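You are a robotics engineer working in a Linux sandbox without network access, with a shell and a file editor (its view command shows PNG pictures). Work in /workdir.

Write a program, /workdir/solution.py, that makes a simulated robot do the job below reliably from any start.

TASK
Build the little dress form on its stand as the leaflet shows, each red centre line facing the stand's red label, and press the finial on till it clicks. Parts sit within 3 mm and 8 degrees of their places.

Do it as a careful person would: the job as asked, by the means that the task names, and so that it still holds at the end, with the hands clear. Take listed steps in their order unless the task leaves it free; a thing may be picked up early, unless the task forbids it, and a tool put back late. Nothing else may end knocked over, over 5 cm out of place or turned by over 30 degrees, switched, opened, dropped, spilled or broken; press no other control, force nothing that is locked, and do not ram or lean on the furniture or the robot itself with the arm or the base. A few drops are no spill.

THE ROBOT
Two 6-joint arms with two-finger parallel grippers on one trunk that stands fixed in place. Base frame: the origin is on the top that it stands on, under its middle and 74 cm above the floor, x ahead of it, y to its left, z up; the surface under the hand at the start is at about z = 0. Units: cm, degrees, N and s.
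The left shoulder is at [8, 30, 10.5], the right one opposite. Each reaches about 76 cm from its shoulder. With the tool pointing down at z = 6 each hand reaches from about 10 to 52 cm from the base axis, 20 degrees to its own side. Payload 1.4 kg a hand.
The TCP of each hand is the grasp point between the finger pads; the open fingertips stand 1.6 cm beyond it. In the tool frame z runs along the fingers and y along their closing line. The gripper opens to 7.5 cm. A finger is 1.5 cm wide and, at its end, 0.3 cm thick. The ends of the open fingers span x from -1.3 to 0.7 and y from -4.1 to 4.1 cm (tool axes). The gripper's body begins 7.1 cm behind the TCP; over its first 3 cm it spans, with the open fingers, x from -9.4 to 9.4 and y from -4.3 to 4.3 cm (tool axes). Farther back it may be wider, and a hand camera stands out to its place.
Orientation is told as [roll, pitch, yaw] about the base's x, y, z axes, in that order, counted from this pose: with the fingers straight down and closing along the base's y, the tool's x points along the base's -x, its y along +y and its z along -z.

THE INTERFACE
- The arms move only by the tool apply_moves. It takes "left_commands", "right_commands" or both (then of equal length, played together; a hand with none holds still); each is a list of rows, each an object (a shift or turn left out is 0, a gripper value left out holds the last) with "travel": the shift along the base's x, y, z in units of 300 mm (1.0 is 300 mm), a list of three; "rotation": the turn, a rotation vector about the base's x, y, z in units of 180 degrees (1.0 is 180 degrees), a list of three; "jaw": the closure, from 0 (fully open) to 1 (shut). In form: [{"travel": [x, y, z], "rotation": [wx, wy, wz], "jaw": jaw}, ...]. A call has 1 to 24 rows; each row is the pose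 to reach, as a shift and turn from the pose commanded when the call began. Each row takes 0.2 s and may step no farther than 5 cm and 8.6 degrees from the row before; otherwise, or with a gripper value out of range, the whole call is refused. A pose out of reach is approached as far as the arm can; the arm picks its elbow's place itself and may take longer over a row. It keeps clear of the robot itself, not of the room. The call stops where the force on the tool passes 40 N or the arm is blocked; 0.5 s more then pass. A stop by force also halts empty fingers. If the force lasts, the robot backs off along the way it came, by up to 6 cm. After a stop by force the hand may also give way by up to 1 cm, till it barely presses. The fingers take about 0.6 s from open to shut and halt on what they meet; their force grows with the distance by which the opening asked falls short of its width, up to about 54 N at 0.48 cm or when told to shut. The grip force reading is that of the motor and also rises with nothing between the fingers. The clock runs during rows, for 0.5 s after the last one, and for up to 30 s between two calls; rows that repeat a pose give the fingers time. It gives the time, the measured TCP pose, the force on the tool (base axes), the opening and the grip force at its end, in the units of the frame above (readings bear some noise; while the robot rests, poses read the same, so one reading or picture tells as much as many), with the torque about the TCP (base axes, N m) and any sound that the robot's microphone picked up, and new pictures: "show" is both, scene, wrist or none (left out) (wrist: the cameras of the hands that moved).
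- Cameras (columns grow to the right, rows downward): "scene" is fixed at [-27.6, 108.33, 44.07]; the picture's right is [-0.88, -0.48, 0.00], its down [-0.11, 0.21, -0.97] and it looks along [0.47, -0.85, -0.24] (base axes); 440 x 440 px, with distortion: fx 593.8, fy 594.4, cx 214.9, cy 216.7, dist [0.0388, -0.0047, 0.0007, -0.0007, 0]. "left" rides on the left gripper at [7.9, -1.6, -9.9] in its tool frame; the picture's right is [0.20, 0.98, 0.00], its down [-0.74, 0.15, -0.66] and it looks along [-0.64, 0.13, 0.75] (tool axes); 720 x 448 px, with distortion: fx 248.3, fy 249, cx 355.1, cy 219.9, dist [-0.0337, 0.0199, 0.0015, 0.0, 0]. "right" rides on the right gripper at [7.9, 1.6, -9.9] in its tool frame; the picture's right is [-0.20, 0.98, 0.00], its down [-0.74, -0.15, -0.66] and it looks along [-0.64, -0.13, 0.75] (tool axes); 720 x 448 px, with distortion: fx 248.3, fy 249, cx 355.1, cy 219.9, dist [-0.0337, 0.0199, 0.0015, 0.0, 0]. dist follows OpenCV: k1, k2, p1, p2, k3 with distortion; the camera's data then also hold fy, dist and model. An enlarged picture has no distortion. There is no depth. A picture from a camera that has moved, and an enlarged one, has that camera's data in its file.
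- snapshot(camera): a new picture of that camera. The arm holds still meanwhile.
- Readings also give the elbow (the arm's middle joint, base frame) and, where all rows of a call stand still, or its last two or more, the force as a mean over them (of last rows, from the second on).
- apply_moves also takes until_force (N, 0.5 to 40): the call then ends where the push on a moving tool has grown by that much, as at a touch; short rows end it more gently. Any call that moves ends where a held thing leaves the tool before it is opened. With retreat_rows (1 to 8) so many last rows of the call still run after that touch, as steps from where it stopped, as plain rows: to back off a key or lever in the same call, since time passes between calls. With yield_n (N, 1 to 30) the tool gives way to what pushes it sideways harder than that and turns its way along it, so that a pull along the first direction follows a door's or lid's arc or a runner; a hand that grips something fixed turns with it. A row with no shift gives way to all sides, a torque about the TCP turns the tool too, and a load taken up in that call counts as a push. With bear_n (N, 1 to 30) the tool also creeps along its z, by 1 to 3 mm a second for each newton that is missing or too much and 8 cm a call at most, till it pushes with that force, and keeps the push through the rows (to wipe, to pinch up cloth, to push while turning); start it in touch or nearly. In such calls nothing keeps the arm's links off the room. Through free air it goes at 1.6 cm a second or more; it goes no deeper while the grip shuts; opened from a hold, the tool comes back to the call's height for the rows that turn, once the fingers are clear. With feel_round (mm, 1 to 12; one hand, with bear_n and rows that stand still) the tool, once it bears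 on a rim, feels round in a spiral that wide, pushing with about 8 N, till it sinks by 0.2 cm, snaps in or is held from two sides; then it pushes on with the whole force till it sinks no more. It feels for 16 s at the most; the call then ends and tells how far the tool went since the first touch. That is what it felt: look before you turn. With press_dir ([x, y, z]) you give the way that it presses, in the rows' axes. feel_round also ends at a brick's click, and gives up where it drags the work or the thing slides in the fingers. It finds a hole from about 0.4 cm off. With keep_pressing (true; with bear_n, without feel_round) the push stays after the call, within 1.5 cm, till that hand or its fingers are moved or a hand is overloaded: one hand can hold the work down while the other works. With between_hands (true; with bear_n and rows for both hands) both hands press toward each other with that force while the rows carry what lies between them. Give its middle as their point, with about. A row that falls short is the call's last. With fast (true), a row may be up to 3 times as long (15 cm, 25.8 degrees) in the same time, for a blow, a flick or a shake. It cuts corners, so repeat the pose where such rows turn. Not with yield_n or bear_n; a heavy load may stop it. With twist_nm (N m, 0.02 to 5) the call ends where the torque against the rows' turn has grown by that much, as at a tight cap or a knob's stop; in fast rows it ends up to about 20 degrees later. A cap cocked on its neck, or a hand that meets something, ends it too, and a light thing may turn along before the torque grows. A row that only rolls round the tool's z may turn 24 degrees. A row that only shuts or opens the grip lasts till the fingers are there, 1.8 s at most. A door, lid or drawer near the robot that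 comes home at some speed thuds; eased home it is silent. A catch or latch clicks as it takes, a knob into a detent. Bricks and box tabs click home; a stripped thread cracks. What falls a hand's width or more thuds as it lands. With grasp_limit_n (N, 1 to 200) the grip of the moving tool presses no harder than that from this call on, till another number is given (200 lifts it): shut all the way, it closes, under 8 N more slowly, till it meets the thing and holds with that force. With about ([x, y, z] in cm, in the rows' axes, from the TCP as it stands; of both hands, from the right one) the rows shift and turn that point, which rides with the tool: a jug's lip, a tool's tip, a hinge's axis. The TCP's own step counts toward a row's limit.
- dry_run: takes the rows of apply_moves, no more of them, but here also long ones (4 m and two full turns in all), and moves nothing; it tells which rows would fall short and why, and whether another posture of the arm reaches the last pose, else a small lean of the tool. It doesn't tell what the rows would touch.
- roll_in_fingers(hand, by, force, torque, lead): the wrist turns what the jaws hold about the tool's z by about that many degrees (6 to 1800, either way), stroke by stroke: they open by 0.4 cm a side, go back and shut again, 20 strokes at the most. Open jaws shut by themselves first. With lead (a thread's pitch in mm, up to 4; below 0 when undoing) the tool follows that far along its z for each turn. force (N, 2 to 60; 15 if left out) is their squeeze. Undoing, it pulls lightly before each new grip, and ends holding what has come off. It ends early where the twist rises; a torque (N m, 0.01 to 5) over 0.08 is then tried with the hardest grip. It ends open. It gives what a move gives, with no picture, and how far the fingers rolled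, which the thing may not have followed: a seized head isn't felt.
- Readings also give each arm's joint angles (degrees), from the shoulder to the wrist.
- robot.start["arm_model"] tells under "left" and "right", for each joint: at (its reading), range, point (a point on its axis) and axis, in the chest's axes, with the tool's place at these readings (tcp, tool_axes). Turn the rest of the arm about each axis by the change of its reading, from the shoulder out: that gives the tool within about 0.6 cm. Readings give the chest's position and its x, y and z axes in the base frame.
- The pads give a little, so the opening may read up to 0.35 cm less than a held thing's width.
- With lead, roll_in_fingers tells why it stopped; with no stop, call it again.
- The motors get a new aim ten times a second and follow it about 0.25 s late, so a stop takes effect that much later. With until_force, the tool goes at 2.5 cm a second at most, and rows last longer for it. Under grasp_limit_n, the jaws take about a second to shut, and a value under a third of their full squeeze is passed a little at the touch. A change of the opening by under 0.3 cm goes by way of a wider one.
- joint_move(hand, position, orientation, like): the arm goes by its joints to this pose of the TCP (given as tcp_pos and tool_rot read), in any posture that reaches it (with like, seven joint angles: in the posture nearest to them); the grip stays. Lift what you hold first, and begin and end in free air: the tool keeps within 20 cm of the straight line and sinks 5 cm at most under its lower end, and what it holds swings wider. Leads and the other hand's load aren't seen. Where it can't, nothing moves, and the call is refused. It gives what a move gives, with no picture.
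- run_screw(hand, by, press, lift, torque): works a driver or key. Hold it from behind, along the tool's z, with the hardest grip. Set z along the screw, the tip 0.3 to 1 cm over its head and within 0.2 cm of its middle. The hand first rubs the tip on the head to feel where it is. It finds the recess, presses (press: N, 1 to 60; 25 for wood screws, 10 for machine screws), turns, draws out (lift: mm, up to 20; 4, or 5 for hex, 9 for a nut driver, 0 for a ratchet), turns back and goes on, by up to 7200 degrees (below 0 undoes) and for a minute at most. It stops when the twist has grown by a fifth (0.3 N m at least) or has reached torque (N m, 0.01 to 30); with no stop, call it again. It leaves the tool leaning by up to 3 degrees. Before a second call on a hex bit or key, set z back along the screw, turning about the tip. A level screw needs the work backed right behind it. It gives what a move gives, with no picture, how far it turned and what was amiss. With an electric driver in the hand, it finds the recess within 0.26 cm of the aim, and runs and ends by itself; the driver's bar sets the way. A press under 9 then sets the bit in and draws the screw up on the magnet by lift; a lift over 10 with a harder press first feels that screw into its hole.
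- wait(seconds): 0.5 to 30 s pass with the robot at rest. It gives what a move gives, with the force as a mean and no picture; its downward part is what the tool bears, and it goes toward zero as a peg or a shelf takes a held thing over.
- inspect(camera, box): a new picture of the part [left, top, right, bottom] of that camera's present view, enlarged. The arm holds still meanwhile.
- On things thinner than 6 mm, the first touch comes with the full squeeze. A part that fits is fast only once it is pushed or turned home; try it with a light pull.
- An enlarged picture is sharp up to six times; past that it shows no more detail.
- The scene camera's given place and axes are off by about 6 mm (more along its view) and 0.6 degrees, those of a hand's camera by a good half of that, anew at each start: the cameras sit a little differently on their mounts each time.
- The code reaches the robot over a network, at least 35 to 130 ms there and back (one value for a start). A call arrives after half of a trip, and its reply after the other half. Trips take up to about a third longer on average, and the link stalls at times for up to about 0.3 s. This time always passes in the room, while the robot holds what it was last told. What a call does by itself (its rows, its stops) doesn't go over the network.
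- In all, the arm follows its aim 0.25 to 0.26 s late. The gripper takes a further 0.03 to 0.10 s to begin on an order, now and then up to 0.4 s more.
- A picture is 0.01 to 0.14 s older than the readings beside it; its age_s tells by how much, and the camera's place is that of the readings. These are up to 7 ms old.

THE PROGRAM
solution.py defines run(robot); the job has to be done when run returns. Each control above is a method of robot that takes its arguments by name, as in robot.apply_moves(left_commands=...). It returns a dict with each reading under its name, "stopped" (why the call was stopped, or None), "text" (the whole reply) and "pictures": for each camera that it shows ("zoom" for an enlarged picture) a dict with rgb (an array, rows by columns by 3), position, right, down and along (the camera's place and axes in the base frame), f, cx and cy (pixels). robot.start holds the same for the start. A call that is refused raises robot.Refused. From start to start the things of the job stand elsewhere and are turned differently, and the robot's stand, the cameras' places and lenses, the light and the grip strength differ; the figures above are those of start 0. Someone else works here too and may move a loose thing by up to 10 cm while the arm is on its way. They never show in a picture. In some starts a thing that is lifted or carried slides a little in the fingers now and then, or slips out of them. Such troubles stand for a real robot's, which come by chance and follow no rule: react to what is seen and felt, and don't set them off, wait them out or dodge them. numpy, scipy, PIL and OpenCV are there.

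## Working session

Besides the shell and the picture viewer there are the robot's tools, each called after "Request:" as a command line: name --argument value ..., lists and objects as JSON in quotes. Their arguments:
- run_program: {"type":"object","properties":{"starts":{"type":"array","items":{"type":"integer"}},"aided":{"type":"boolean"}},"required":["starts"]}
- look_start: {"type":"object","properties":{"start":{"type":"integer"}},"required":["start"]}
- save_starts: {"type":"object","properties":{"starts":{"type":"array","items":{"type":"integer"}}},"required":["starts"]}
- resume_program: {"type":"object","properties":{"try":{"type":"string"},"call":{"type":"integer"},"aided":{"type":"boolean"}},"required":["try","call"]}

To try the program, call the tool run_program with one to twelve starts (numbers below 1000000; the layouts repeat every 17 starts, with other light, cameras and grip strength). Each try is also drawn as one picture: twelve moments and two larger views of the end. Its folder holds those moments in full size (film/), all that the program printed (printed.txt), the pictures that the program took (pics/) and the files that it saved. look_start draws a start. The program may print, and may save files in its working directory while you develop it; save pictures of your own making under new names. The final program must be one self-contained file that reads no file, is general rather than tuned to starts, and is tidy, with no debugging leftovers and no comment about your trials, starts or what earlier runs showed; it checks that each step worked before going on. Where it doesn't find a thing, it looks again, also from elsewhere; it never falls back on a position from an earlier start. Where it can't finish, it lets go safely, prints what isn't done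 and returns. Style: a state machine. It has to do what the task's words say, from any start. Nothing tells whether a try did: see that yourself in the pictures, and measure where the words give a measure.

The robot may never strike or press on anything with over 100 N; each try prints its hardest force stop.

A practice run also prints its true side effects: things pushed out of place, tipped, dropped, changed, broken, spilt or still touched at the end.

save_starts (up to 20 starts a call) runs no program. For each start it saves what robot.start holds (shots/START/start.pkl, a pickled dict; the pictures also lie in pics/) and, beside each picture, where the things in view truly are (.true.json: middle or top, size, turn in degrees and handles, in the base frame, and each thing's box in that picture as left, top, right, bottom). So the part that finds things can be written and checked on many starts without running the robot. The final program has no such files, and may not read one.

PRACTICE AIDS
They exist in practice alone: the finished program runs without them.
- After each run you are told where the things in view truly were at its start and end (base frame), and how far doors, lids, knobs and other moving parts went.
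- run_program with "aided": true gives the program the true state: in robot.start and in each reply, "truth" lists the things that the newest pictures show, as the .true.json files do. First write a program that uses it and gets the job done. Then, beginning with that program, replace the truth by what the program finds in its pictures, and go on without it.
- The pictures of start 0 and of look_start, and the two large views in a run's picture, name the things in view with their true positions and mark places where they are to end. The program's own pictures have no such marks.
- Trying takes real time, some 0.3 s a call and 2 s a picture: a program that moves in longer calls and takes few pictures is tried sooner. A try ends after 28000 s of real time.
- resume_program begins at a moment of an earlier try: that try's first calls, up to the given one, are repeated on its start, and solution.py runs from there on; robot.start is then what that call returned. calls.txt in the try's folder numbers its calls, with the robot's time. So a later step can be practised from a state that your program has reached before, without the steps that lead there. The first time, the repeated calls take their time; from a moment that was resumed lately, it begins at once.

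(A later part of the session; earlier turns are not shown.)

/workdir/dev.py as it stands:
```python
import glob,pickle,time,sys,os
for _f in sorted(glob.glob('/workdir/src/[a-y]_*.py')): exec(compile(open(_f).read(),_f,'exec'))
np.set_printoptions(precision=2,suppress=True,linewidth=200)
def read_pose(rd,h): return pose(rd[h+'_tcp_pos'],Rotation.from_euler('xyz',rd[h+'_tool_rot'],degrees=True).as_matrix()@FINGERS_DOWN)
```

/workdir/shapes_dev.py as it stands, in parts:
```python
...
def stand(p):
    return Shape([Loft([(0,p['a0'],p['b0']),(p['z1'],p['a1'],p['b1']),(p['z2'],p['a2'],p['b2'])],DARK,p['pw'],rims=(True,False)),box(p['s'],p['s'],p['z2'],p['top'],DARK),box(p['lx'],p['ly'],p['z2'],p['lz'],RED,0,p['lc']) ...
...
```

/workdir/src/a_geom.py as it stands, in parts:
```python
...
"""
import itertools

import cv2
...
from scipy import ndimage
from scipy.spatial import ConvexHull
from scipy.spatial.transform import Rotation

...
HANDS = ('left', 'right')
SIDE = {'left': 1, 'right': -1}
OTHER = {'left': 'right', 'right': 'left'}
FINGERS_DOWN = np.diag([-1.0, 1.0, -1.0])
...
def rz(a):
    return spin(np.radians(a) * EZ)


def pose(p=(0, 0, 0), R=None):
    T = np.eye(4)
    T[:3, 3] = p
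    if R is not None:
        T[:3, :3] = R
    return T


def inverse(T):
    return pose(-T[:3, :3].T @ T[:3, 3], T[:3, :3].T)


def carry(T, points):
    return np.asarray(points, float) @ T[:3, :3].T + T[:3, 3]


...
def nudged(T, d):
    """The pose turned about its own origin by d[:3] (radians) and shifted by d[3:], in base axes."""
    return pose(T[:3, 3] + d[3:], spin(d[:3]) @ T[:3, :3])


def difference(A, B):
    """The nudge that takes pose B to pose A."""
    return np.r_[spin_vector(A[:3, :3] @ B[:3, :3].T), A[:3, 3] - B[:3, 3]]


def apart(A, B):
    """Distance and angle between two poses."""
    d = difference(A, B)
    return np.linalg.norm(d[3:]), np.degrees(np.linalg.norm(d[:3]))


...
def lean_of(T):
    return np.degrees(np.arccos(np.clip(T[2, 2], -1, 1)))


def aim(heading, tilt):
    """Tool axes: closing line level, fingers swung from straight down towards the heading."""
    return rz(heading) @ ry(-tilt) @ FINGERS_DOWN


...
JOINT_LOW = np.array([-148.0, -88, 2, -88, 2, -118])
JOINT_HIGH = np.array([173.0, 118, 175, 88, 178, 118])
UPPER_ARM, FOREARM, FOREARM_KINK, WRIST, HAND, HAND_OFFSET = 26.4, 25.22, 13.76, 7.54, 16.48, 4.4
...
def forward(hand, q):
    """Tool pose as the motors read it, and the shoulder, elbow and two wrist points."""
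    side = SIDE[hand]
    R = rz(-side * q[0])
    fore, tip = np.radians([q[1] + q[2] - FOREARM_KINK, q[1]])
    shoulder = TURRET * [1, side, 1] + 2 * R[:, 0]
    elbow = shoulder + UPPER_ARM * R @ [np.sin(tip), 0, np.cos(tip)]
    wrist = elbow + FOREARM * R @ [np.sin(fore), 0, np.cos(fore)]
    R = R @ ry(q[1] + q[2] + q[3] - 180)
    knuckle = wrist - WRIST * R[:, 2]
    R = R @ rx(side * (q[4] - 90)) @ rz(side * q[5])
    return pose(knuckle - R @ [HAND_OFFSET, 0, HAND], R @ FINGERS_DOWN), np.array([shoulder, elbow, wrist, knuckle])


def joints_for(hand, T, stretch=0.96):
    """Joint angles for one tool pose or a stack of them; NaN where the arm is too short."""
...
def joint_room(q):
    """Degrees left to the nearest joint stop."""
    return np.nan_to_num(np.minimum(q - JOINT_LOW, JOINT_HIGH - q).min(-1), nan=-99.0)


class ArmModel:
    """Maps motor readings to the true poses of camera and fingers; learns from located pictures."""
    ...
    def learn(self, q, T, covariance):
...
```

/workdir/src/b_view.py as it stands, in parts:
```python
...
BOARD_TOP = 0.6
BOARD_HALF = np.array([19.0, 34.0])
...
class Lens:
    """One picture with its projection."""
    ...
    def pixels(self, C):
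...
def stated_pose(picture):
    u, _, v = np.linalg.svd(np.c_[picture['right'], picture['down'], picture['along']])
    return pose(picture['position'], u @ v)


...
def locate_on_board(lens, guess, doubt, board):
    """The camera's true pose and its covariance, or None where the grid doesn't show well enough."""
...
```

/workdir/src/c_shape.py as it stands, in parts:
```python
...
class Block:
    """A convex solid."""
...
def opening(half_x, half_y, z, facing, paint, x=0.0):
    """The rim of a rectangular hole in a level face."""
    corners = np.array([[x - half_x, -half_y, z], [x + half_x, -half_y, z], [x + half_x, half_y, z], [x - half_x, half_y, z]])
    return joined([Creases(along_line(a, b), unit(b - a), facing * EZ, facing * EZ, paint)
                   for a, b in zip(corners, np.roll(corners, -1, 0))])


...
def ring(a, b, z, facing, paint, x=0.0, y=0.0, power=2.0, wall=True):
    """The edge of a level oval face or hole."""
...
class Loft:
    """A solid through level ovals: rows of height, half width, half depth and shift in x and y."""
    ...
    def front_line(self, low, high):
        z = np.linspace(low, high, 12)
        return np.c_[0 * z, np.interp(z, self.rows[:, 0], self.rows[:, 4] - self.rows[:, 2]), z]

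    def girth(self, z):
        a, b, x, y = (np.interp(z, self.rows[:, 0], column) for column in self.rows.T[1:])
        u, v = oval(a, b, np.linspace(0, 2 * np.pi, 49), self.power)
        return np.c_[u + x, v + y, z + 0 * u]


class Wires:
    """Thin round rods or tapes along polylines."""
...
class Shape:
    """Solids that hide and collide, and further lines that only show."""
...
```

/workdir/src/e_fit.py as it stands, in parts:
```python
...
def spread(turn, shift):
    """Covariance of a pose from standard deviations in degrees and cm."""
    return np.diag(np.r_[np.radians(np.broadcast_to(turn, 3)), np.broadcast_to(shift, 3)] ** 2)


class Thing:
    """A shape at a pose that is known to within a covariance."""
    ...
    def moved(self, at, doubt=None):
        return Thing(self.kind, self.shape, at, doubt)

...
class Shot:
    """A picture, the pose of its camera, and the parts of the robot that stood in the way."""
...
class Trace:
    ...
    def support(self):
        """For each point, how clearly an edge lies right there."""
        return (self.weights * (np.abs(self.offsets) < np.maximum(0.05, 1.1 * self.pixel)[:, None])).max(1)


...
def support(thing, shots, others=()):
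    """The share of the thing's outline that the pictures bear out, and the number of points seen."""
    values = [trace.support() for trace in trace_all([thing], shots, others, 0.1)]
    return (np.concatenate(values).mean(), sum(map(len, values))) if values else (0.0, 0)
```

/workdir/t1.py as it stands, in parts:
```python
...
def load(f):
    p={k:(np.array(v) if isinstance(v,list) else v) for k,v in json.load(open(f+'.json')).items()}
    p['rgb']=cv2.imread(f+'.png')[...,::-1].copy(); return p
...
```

View /workdir/v/a.png

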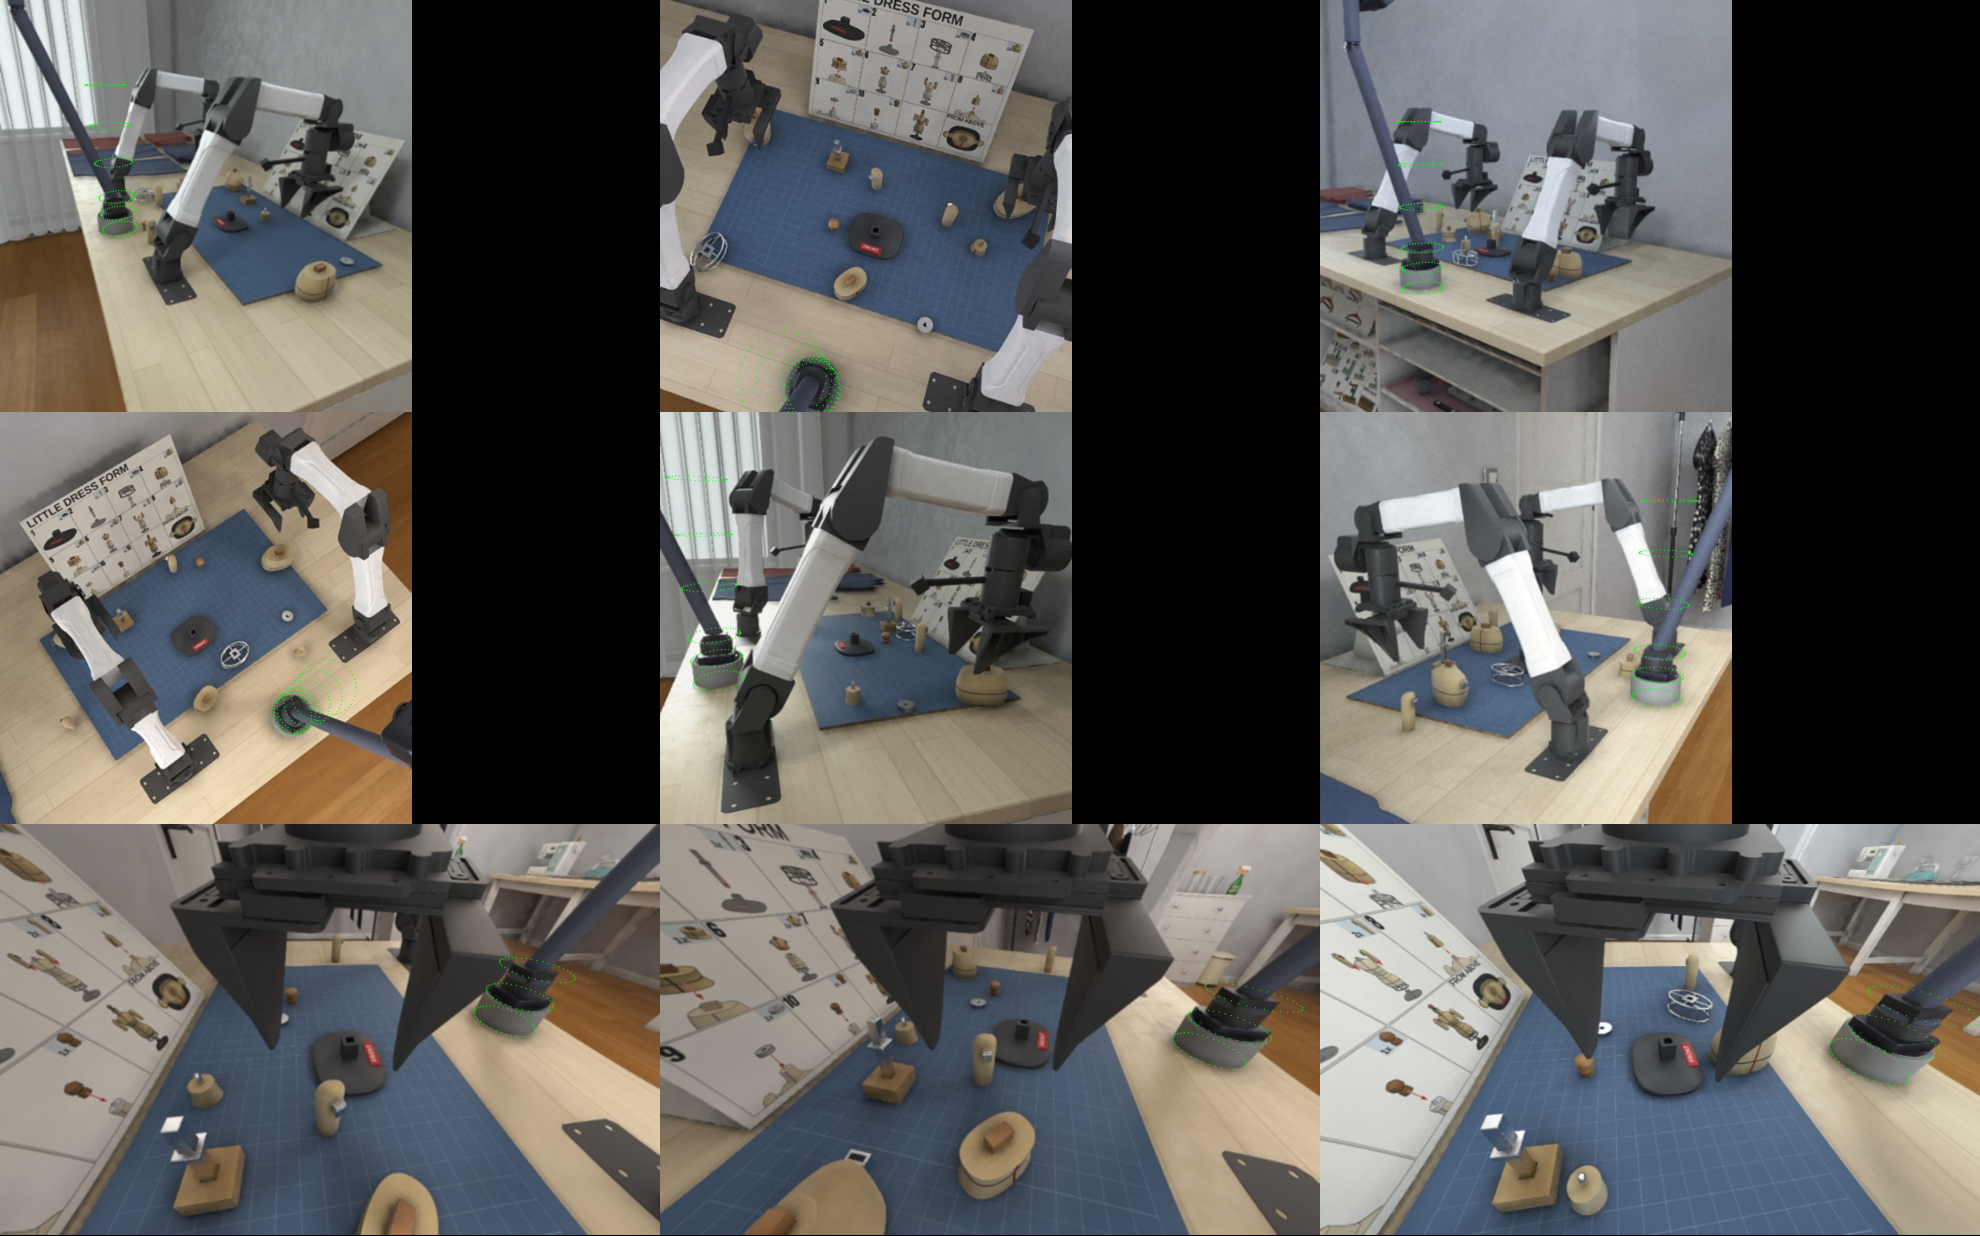

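```bash
cd /workdir && python3 - <<'E'
s=open('src/a_geom.py').read()
s=s.replace('''    """Tool pose as the motors read it, and the shoulder, elbow and two wrist points."""''','''    """The tool's pose, and the places of shoulder, elbow, wrist, knuckle and wrist motor."""''')
s=s.replace('''    knuckle = wrist - WRIST * R[:, 2]
''','''    knuckle = wrist - WRIST * R[:, 2]
    joints = np.array([shoulder, elbow, wrist, knuckle, knuckle + 5 * R[:, 0]])
''').replace("np.array([shoulder, elbow, wrist, knuckle])\n","joints\n")
s=s.replace("import itertools\n","import functools\nimport itertools\n").replace("from scipy.spatial import ConvexHull","from scipy.sparse.csgraph import dijkstra\nfrom scipy.spatial import ConvexHull")
s=s.replace("from scipy.spatial.transform import Rotation","from scipy.spatial.distance import cdist\nfrom scipy.spatial.transform import Rotation")
open('src/a_geom.py','w').write(s)
E
cat > src/d_parts.py <<'E'

# ---------------------------------------------------------------- the kit's parts
# A part's frame has its origin in the middle of its foot, x across its width and its front towards -y.

def section(rows, power, tenon, band, solids=(), lines=()):
    """A cloth section with its red centre line, its black tape and the tenon on top."""
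    body = Loft([(z, a, b, 0, y) for z, a, b, y in rows], CLOTH, power)
    top = rows[-1][0]
    marks = [Wires([body.front_line(0.05, top - 0.05)], 0.09, RED), Wires([body.girth(band) * [1.005, 1.008, 1]], 0.042, BLACK)]
    return Shape([body, box(*tenon, top, top + 1.18, WOOD), *solids], marks + list(lines))


def turned(rows, paint, rims=(True, True)):
    return Loft([(z, r, r) for z, r in rows], paint, rims=rims)


def neck_shape():
    body = Loft([(0, 1.65, 1.41), (0.29, 1.51, 1.39), (0.72, 1.41, 1.36), (1.45, 1.33, 1.32), (2.41, 1.3, 1.3)], CLOTH)
    pin = turned([(2.41, 0.296), (3.7, 0.296), (3.88, 0.18)], METAL, (False, True))
    return Shape([body, pin], [Wires([body.front_line(0.05, 2.35)], 0.085, RED)])


def arm_shape():
    body = Loft([(0, 1.06, 1.15, 0.11), (0.8, 1.09, 1.19, 0.09), (2, 1.11, 1.22, 0.05), (3.5, 1.13, 1.28, 0), (5, 1.12, 1.34, -0.02),
                 (6, 1.12, 1.36, -0.06), (6.5, 1.03, 1.28, -0.17), (6.9, 0.8, 1.04, -0.33), (7.1, 0.6, 0.66, -0.37),
                 (7.2, 0.3, 0.25, -0.37)], CLOTH, rims=(True, False))
    return Shape([body, box(0.5, 0.5, 5.8, 6.04, METAL, -1.33), box(0.125, 0.49, 4.63, 5.8, METAL, -1.7)])


def cage_shape():
    around = np.linspace(0, 2 * np.pi, 17)
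    low, high = (np.c_[4.1 * np.cos(around), 2.55 * np.sin(around), np.full(17, z)] for z in (0.22, 2.8))
    wires = [Wires([low, high], 0.14, SHINY), Wires([(low[i], high[i]) for i in range(0, 16, 2)], 0.11, METAL),
             Wires([([0, 0, 2.8], high[i]) for i in range(0, 16, 4)], 0.13, SHINY)]
    return Shape([box(1.1, 1.1, 2.26, 2.95, METAL)], wires + [opening(0.525, 0.525, 2.95, 1, METAL)],
                 bulk=[Loft([(0.05, 4.25, 2.7), (2.95, 4.25, 2.7)], METAL)])


SHAPES = {
    'stand': Shape([Loft([(0, 5.8, 4.62), (0.73, 5.8, 4.65), (1.3, 5.28, 4.08)], DARK, 2.95, (True, False)),
                    box(0.985, 0.985, 1.3, 3.95, DARK)],
                   [opening(0.52, 0.52, 3.95, 1, DARK), box(2.26, 0.74, 1.31, 1.32, RED, 0, -3.21).edges[0]]),
    'holder': Shape([box(2, 2, 0, 2.17, WOOD)], [opening(0.6, 0.6, 2.17, 1, WOOD)]),
    'pole': Shape([box(0.475, 0.475, 0, 6.3, METAL), box(0.9, 0.9, 6.3, 6.78, METAL), box(0.475, 0.475, 6.78, 9.6, METAL)]),
    'cage': cage_shape(),
    'hip': section([(0, 4.33, 2.75, 0), (0.95, 4.47, 2.87, 0.07), (1.96, 4.49, 2.89, 0.11), (2.92, 4.44, 2.88, 0.16),
                    (3.87, 4.32, 2.76, 0.13), (4.77, 4.03, 2.57, 0.05), (5.6, 3.66, 2.38, -0.02)], 2.4, (1.18, 0.58), 2.18),
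    'waist': section([(0, 3.66, 2.37, 0.02), (0.8, 3.36, 2.23, -0.03), (1.6, 3.15, 2.14, -0.05), (2.4, 3.24, 2.23, -0.06),
                      (3.21, 3.42, 2.33, -0.08)], 2.4, (1.18, 0.58), 1.6),
    'bust': section([(0, 3.41, 2.4, -0.05), (1.09, 3.69, 2.72, -0.14), (2.17, 3.9, 3.02, -0.22), (3.26, 4.1, 3.05, -0.18),
                     (4.35, 4.27, 2.72, -0.07), (5.22, 4.38, 2.33, 0.03), (5.94, 4.04, 2.01, 0.06), (6.52, 3.12, 1.7, 0.04),
                     (6.96, 2.15, 1.52, 0), (7.22, 1.6, 1.39, 0)], 2.35, (0.67, 0.44), 2.72,
                    [box(0.42, 0.8, 4.05, 5.2, METAL, x) for x in (-4.68, 4.68)],
                    [opening(0.19, 0.55, 5.2, 1, METAL, x) for x in (-4.68, 4.68)]),
    'arm': arm_shape(),
    'neck': neck_shape(),
    'plate': Shape([turned([(0, 1.5), (0.8, 1.5)], METAL)],
                   [ring(0.42, 0.42, z, facing, METAL, wall=False) for z, facing in ((0, -1), (0.8, 1))]),
    'finial': Shape([turned([(0, 0.9), (0.8, 0.9), (1.13, 0.67), (1.52, 1.06), (1.72, 1.16), (2.47, 1.14), (2.75, 0.82),
                             (3.0, 0.2)], WOOD, (True, False))]),
}

# Height, back edge, and the inner and outer face of a finger, in the tool's frame.
FINGER = [(1.6, -0.55, 0.0, 0.27), (-0.7, -2.6, 0.06, 0.69), (-3.3, -5.0, 0.25, 1.69), (-5.2, -9.8, 0.3, 2.6), (-6.4, -9.8, 0.3, 2.6)]
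FINGER_FRONT = 0.6


def finger_blocks(gap, levels, swell=0.0):
    def drawn(P):
        return (np.abs(P[:, 2:] - [level[0] for level in FINGER[1:]]) > 0.01).all(1)
    return [Block([(x, side * (gap / 2 + y), z + swell) for z, back, inner, outer in pair
                   for x in (back - swell, FINGER_FRONT + swell) for y in (inner - swell, outer + swell)], BLACK, drawn)
            for side in (-1, 1) for pair in zip(levels, levels[1:])]


@functools.lru_cache(maxsize=200)
def gripper_shape(hand, gap, swell=0.0, camera=True):
    body = [box(5.7, 5.4, -8.8, -6.2, BLACK, -4.2), box(4.2, 3.2, -12.5, -8.8, BLACK, -5.4), box(3.2, 3.2, -18, -12.5, BLACK, -4.4)]
    stalk = [box(5.7, 1.5, -13, -8.5, BLACK, 4.4, -1.6 * SIDE[hand])] if camera else []
    return Shape(finger_blocks(gap, FINGER, swell) + body + stalk)
E
cat > src/f_room.py <<'E'

# ---------------------------------------------------------------- keeping clear of things

TRAVEL_MARGIN = 1.6
WORK_MARGIN = 0.4
MAST = np.array([[0, 0, 2.5, 5.6], [0, 0, 8.5, 4.4]] + [[-0.36 * h, 0, 11 + h, 2.4] for h in range(0, 60, 3)])


def link_balls(joints):
    """Spheres that cover an arm from its foot to the wrist."""
    shoulder, elbow, wrist, knuckle, motor = joints
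    centres = [np.linspace(shoulder * [1, 1, 0.4], shoulder, 2), np.linspace(shoulder, elbow, 8)[1:],
               np.linspace(elbow, wrist, 8)[1:], [knuckle, motor]]
    return np.c_[np.concatenate(centres), [5.5] * 2 + [5] * 7 + [5] * 2 + [3.8] * 5 + [4.2] * 2]


class Room:
    """The board, the things on the table and where the arms stand."""

    def __init__(self):
        self.board = None
        self.things = []
        self.arms = {}
        self.random = np.random.default_rng(1)

    def inside_board(self, P):
        """How far within the board's border the points lie."""
        return (BOARD_HALF - np.abs((P - self.board[:3, 3]) @ self.board[:3, :2])).min(-1)

    def floor(self, P):
        return np.where(self.inside_board(P) > -0.15, BOARD_TOP, 0.0)

    def leaflet_gap(self, P):
        """Distance to the slope of the leaflet that stands behind the board."""
        behind = (P - self.board[:3, 3]) @ self.board[:3, 0] - BOARD_HALF[0] - 1.0
        return np.maximum(0.9 * (0.45 * P[:, 2] - behind), P[:, 2] - 28)

    def place_arm(self, hand, q, gap):
        T, joints = forward(hand, q)
        self.arms[hand] = Thing('gripper', gripper_shape(hand, round(gap, 1)), T), link_balls(joints)

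    def clearance(self, hand, q, gap, load=None, ignore=(), extra=(), enough=4.0):
        """The least room around an arm at joint angles q, and around the load that it carries."""
        T, joints = forward(hand, q)
        gripper = Thing('gripper', gripper_shape(hand, round(gap, 1)), T)
        skin, balls = carry(T, gripper.shape.skin[::3]), link_balls(joints)
        movers = [gripper]
        gaps = [(skin[:, 2] - self.floor(skin)).min() + 0.35, (balls[2:, 2] - balls[2:, 3]).min() - 1]
        if load is not None:
            movers.append(load.moved(T @ load.pose))
            carried = carry(movers[1].pose, load.shape.skin[::3])
            gaps.append((carried[:, 2] - self.floor(carried)).min() + 0.5)
            skin = np.r_[skin, carried]
        gaps += [self.leaflet_gap(skin).min() - 0.3, (self.leaflet_gap(balls[:, :3]) - balls[:, 3]).min() - 1]
        other, other_balls = self.arms[OTHER[hand]] if OTHER[hand] in self.arms else (None, np.zeros((0, 4)))
        fixed = np.r_[MAST, other_balls + [0, 0, 0, 2]]
        near = np.r_[fixed, balls[:7]]
        gaps += [(cdist(skin, near[:, :3]) - near[:, 3]).min() - 0.5,
                 (cdist(balls[2:, :3], fixed[:, :3]) - balls[2:, 3:] - fixed[:, 3]).min()]
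        for thing in [*self.things, *extra, *([other] if other else [])]:
            if min(gaps) < 0:
                break
            if thing in ignore:
                continue
            middle, spare = thing.middle, 2.0 * (thing is other)
            close = np.linalg.norm(balls[:, :3] - middle, axis=1) - balls[:, 3] < thing.shape.radius + enough
            near = [m for m in movers if np.linalg.norm(m.middle - middle) < m.shape.radius + thing.shape.radius + enough]
            if close.any() or near:
                points = carry(thing.pose, thing.shape.skin)
                gaps += [mover.gap(points).min() - spare for mover in near]
                gaps += [(cdist(points[::3], balls[close, :3]) - balls[close, 3]).min() - 0.5 - spare] if close.any() else []
        return min(gaps)

    def way_is_free(self, hand, a, b, margins, gap, load):
        """Whether the straight way in joint space keeps the margin, or at its ends what room there is."""
        lever = np.array([60, 60, 50, 30, 25, 14]) * np.pi / 180
        length = max(np.linalg.norm((b - a) * lever), 1e-6)
        done = 0.0
        while done < length:
            q = a + (b - a) * done / length
            margin = min(TRAVEL_MARGIN, margins[0] + 0.1 * done, margins[1] + 0.1 * (length - done))
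            room = self.clearance(hand, q, gap, load)
            if room < margin:
                return False
            done += np.clip(room - margin, 0.8, 3.0)
        return True

    def route(self, hand, start, goal, gap, load=None):
        """Joint waypoints round everything from start to goal, or None."""
        def room(q):
            return self.clearance(hand, q, gap, load)

        def lean(q):
            return 0 if load is None else lean_of(forward(hand, q)[0] @ load.pose)

        nodes, margins = [start, goal], [min(TRAVEL_MARGIN, room(q) - 0.25) for q in (start, goal)]
        most_lean = max(lean(start), lean(goal)) + 35
        known = {}
        for more in (0, 25, 60, 160):
            for _ in range(12 * more):
                if len(nodes) >= more:
                    break
                q = start + (goal - start) * np.clip(self.random.uniform(-0.3, 1.3), 0, 1)
                scatter = self.random.normal(size=6) * [12, 12, 12, 10, 6, 6] + [0, -14, 0, 0, 0, 0]
                q = q + scatter * self.random.uniform(0.3, 1 + more / 80)
                q = np.clip(q, JOINT_LOW + 8, np.minimum(JOINT_HIGH - 8, [150, 90, 160, 90, 170, 110]))
                if q[2] > 40 and lean(q) < most_lean and room(q) > TRAVEL_MARGIN + 0.5:
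                    nodes.append(q)
                    margins.append(TRAVEL_MARGIN)
            cost = cdist(*[np.array(nodes) * [1, 1, 1, 0.6, 0.5, 0.3]] * 2) + 6
            for _ in range(1 + more):
                for (i, j), free in known.items():
                    cost[i, j] = cost[j, i] = cost[i, j] * free
                before = dijkstra(cost, indices=1, return_predecessors=True)[1]
                if before[0] < 0:
                    break
                path = [0]
                while path[-1] != 1:
                    path.append(before[path[-1]])
                for i, j in zip(path, path[1:]):
                    if (i, j) not in known:
                        known[i, j] = self.way_is_free(hand, nodes[i], nodes[j], (margins[i], margins[j]), gap, load)
                    if not known[i, j]:
                        break
                else:
                    return [nodes[i] for i in path]
        return None
E
cat > src/g_rig.py <<'E'

# ---------------------------------------------------------------- driving the robot

FULL_GAP = 7.5


class Trouble(Exception):
    """A step didn't work out."""


def between(A, B, step):
    """Poses along the straight line from A to B."""
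    distance, angle = apart(B, A)
    count = int(max(distance / step, angle / (2.4 * step))) + 1
    return [nudged(A, difference(B, A) * i / count) for i in range(count + 1)]


class Arm:
    """One arm with its hand and camera. Poses given to it are true poses, not motor readings."""

    def __init__(self, rig, hand):
        self.rig, self.hand, self.room = rig, hand, rig.room
        self.model = ArmModel(hand, inverse(self.reading) @ stated_pose(rig.robot.start['pictures'][hand]))
        self.load = None
        self.grey = 0.0
        self.anchor = None

    @property
    def reading(self):
        turn = Rotation.from_euler('xyz', self.rig.readings[self.hand + '_tool_rot'], degrees=True)
        return pose(self.rig.readings[self.hand + '_tcp_pos'], turn.as_matrix() @ FINGERS_DOWN)

    @property
    def motors(self):
        return joints_for(self.hand, self.reading, 9)

    @property
    def gap(self):
        return self.rig.readings[self.hand + '_finger_gap']

    @property
    def tool(self):
        return self.model.tool(self.motors)

    def carried(self):
        return self.load.moved(self.tool @ self.load.pose)

    def can_reach(self, T, spare=3.0):
        return joint_room(joints_for(self.hand, T)) > -6 and joint_room(self.model.joints(T)) > spare

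    def reading_for(self, T):
        q = self.model.joints(T)
        if np.isnan(q).any():
            raise Trouble('a pose is out of reach')
        return forward(self.hand, q)[0]

    def call(self, rows, **options):
        return self.rig.note(self.rig.robot.apply_moves(**{self.hand + '_commands': rows}, **options))

    def play(self, poses, **options):
        """Runs the motors through the poses, the first being the present one; tells why it stopped short."""
        for first in range(0, len(poses) - 1, 24):
            steps = [difference(T, poses[first]) for T in poses[first + 1:first + 25]]
            rows = [{'travel': (d[3:] / 30).tolist(), 'rotation': (d[:3] / np.pi).tolist()} for d in steps]
            stopped = self.call(rows, **options).get('stopped')
            if stopped:
                return stopped
        return None

    def slide(self, T, step=1.5, **options):
        return self.play(between(self.reading, self.reading_for(T), step), **options)

    def settle(self, T, tolerance=0.08, tries=3):
        """Closes in on a nearby pose until the readings agree with it."""
        for _ in range(tries):
            distance, angle = apart(self.tool, T)
            if distance < tolerance and angle < 8 * tolerance or self.slide(T, 0.8):
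                return

    def follow(self, waypoints):
        """Goes along joint waypoints at an even pace, with a soft start and end."""
        fine = [forward(self.hand, a + (b - a) * t)[0] for a, b in zip(waypoints, waypoints[1:])
                for t in np.linspace(0, 1, int(np.abs(b - a).max() / 0.7) + 2)[1:]]
        steps = [apart(a, b) for a, b in zip(fine, fine[1:])]
        length = np.cumsum([0] + [max(distance, angle / 1.9) for distance, angle in steps])
        pace, marks = 2.6 if self.load else 3.3, [0.0]
        while marks[-1] < length[-1]:
            marks.append(marks[-1] + min(pace, 0.8 + 0.6 * marks[-1], 0.6 + 0.4 * (length[-1] - marks[-1])))
        poses = [self.reading]
        for i in np.minimum(np.searchsorted(length, marks[1:] or [0]), len(fine) - 1):
            poses += between(poses[-1], self.reading_for(fine[i]), 3.5)[1:]
        return self.play(poses)

    def travel(self, T):
        """Goes round everything to the pose; False where there is no way."""
        self.rig.update_room()
        start, goal = joints_for(self.hand, self.tool, 9), joints_for(self.hand, T)
        waypoints = self.room.route(self.hand, start, goal, self.gap, self.load)
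        if waypoints is None:
            return False
        stopped = self.follow(waypoints)
        if stopped or apart(self.tool, T)[0] > 2.5:
            raise Trouble(f'the {self.hand} arm was held up on its way ({stopped})')
        return True

    def open_to(self, gap, **options):
        self.call([{'jaw': float(np.clip(1 - gap / FULL_GAP, 0, 1))}] * 3, **options)

    def screen(self, own):
        return Thing('gripper', gripper_shape(self.hand, round(self.gap, 1), 0.12, not own), self.tool)

    def shot_of(self, picture, at, doubt):
        screens = [self.screen(True), self.rig.arms[OTHER[self.hand]].screen(False)]
        screens[0].pose = at @ inverse(self.model.eye)
        return Shot(Lens(picture), at, doubt, screens, self.grey)

    def find_fingers(self, picture):
        """Measures where the camera truly sits, from the outline of the fingers."""
        fingers = Thing('fingers', Shape(finger_blocks(self.gap, FINGER[:3])), np.eye(4), spread(0.01, 0.001))
        shot = Shot(Lens(picture), self.model.mount, spread(0.35, 0.35))
        fit([fingers], [shot], reaches=(1.2, 0.6, 0.3, 0.15))
        if support(fingers, [shot])[0] > 0.45:
            self.model.eye = shot.pose
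            return True
        return False

    def snapshot(self):
        """A whole picture; where it shows the grid, it also improves the arm's calibration."""
        picture = self.rig.note(self.rig.robot.snapshot(camera=self.hand))['pictures'][self.hand]
        q = self.motors
        at, doubt = self.model.camera(q), self.model.doubt(q)
        located = locate_on_board(Lens(picture), at, doubt, self.room.board)
        if located:
            self.model.learn(q, *located)
            gain = doubt @ np.linalg.inv(doubt + located[1])
            at, doubt = nudged(at, gain @ difference(located[0], at)), doubt - gain @ doubt + spread(0.03, 0.01)
        self.anchor = Lens(picture), q, at, doubt
        return self.shot_of(picture, at, doubt)

    def camera(self):
        """The camera's present pose and its covariance, carried on from the last picture where that is near."""
        q, (_, then, at, doubt) = self.motors, self.anchor
        away = np.abs(q - then).max()
        if away > 8:
            return self.model.camera(q), self.model.doubt(q)
        return (nudged(self.model.camera(q), difference(at, self.model.camera(then))),
                doubt + spread(min(0.1, 0.3 * away), min(0.045, 0.15 * away)))

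    def zoom(self, points):
        """An enlarged picture that takes in the points."""
        lens = self.anchor[0]
        uv = np.clip(lens.pixels(carry(inverse(self.camera()[0]), points)), 0, lens.size)
        half = lens.size / 2 * np.clip(((uv.max(0) - uv.min(0) + 16) / lens.size).max(), 1 / 6, 0.9)
        centre = np.clip((uv.max(0) + uv.min(0)) / 2, half, lens.size - half)
        corners = [int(v) for v in (*(centre - half), *(centre + half))]
        picture = self.rig.note(self.rig.robot.inspect(camera=self.hand, box=corners))['pictures']['zoom']
        return self.shot_of(picture, *self.camera())


class Rig:
    """The robot with its latest readings."""

    def __init__(self, robot):
        self.robot = robot
        self.readings = dict(robot.start)
        self.heard = []
        self.room = Room()
        self.arms = {hand: Arm(self, hand) for hand in HANDS}

    def note(self, reply):
        self.readings.update(reply)
        return reply

    def pause(self, seconds=0.5):
        self.note(self.robot.wait(seconds=seconds))

    def update_room(self):
        for hand, arm in self.arms.items():
            self.room.place_arm(hand, joints_for(hand, arm.tool, 9), arm.gap)
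E
cat > t12.py <<'E'
from dev import *
R=Room(); R.board=pose([35.6,8,0])
for k,p in dict(stand=(31.6,8),hip=(40,-10),bust=(40,25),waist=(25,-5),pole=(45.6,21)).items(): R.things.append(Thing(k,SHAPES[k],pose([*p,.6],rz(-90))))
R.things.append(Thing('bust',SHAPES['bust'],pose([31.6,8,18],rz(-90))))
R.place_arm('left',joints_for('left',pose([25,47,22],aim(0,25))),7.5)
print({k:len(s.skin) for k,s in SHAPES.items()},len(gripper_shape('left',7.5).skin))
q=joints_for('right',pose([40,-10,12],aim(0,0)))
t=time.time()
for i in range(100): c=R.clearance('right',q,7.5)
print(c,(time.time()-t)/100)
for goal in (pose([40,25,13],aim(50,20)),pose([45,-30,8],aim(0,0)),pose([8,-4.5,5],aim(80,0))):
    g=joints_for('right',goal); t=time.time(); print(g,R.clearance('right',g,7.5),R.route('right',q,g,7.5),time.time()-t)
E
python3 t12.py; grep -n -i "sound\|click" runs/008_start10/calls.txt | head -3; head -c 1500 runs/008_start10/calls.txt
```

```text
{'stand': 386, 'holder': 204, 'pole': 370, 'cage': 268, 'hip': 506, 'waist': 359, 'bust': 726, 'arm': 265, 'neck': 136, 'plate': 61, 'finial': 86} 3300
3.0200000000000045 0.0019716238975524903
[58.47   nan   nan   nan 92.89  7.97] nan None 0.05869650840759277
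[ 0.   37.82 64.42 77.75 90.    0.  ] 5.766000000000005 [array([27.51, 38.88, 53.52, 87.6 , 90.  , 27.51]), array([ 0.  , 37.82, 64.42, 77.75, 90.  ,  0.  ])] 0.03061842918395996
[ 84.71   8.52 112.76  58.73  90.     4.71] -2.0223229236572138 [array([27.51, 38.88, 53.52, 87.6 , 90.  , 27.51]), array([ 60.12, -13.33,  93.95,  80.  ,  93.46,  23.66]), array([ 84.71,   8.52, 112.76,  58.73,  90.  ,   4.71])] 1.1416196823120117
1 2.0 s apply_moves
2 3.9 s apply_moves
3 6.5 s apply_moves
4 6.5 s snapshot
5 8.4 s apply_moves
6 8.4 s snapshot
7 10.5 s apply_moves
8 10.5 s snapshot
9 14.4 s apply_moves
10 14.4 s snapshot
11 17.3 s apply_moves
12 19.7 s apply_moves
13 19.8 s snapshot
14 21.8 s apply_moves
15 21.8 s snapshot
16 23.9 s apply_moves
17 23.9 s snapshot
18 27.7 s apply_moves
19 27.8 s snapshot
20 29.7 s apply_moves
21 29.7 s snapshot
22 29.9 s inspect
23 33.3 s apply_moves
24 33.3 s snapshot
25 33.5 s inspect
26 35.5 s apply_moves
27 35.5 s snapshot
28 35.7 s inspect
29 37.4 s apply_moves
30 37.5 s snapshot
31 37.6 s inspect
32 39.5 s apply_moves
33 39.6 s snapshot
34 39.7 s inspect
35 41.7 s apply_moves
36 41.7 s snapshot
37 41.9 s inspect
38 43.4 s apply_moves
39 43.5 s snapshot
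40 43.6 s inspect
41 48.2 s apply_moves
42 48.2 s snapshot
43 48.3 s inspect
44 50.3 s apply_moves
45 50.3 s snapshot
46 50.4 s inspect
47 52.1 s apply_moves
48 52.2 s snapshot
49 52.3 s inspect
50 54.0 s apply_moves
51 54.1 s snapshot
52 54.2 s inspect
53 56.1 s apply_moves
54 56.2 s snapshot
55 56.3 s inspect
56 59.5 s apply_moves
57 59.5 s snapshot
58 59.6 s inspect
59 62.0 s apply_moves
60 62.0 s snapshot
61 62.1 s inspect
62 64.6 s apply_moves
63 64.7 s snapshot
64 64.7 s inspect
65 66.3 s apply_moves
66 66.5 s snapshot
67 66.6 s inspect
68 68.7 s apply_moves
69 68.7 s snapshot
70 68.8 s inspect
71 70.3 s apply_moves
72 70.4 s snapshot
73 70.5 s inspect
74 74.5 s apply_moves
75 74.5 s snapshot
76 74.6 s inspect
```

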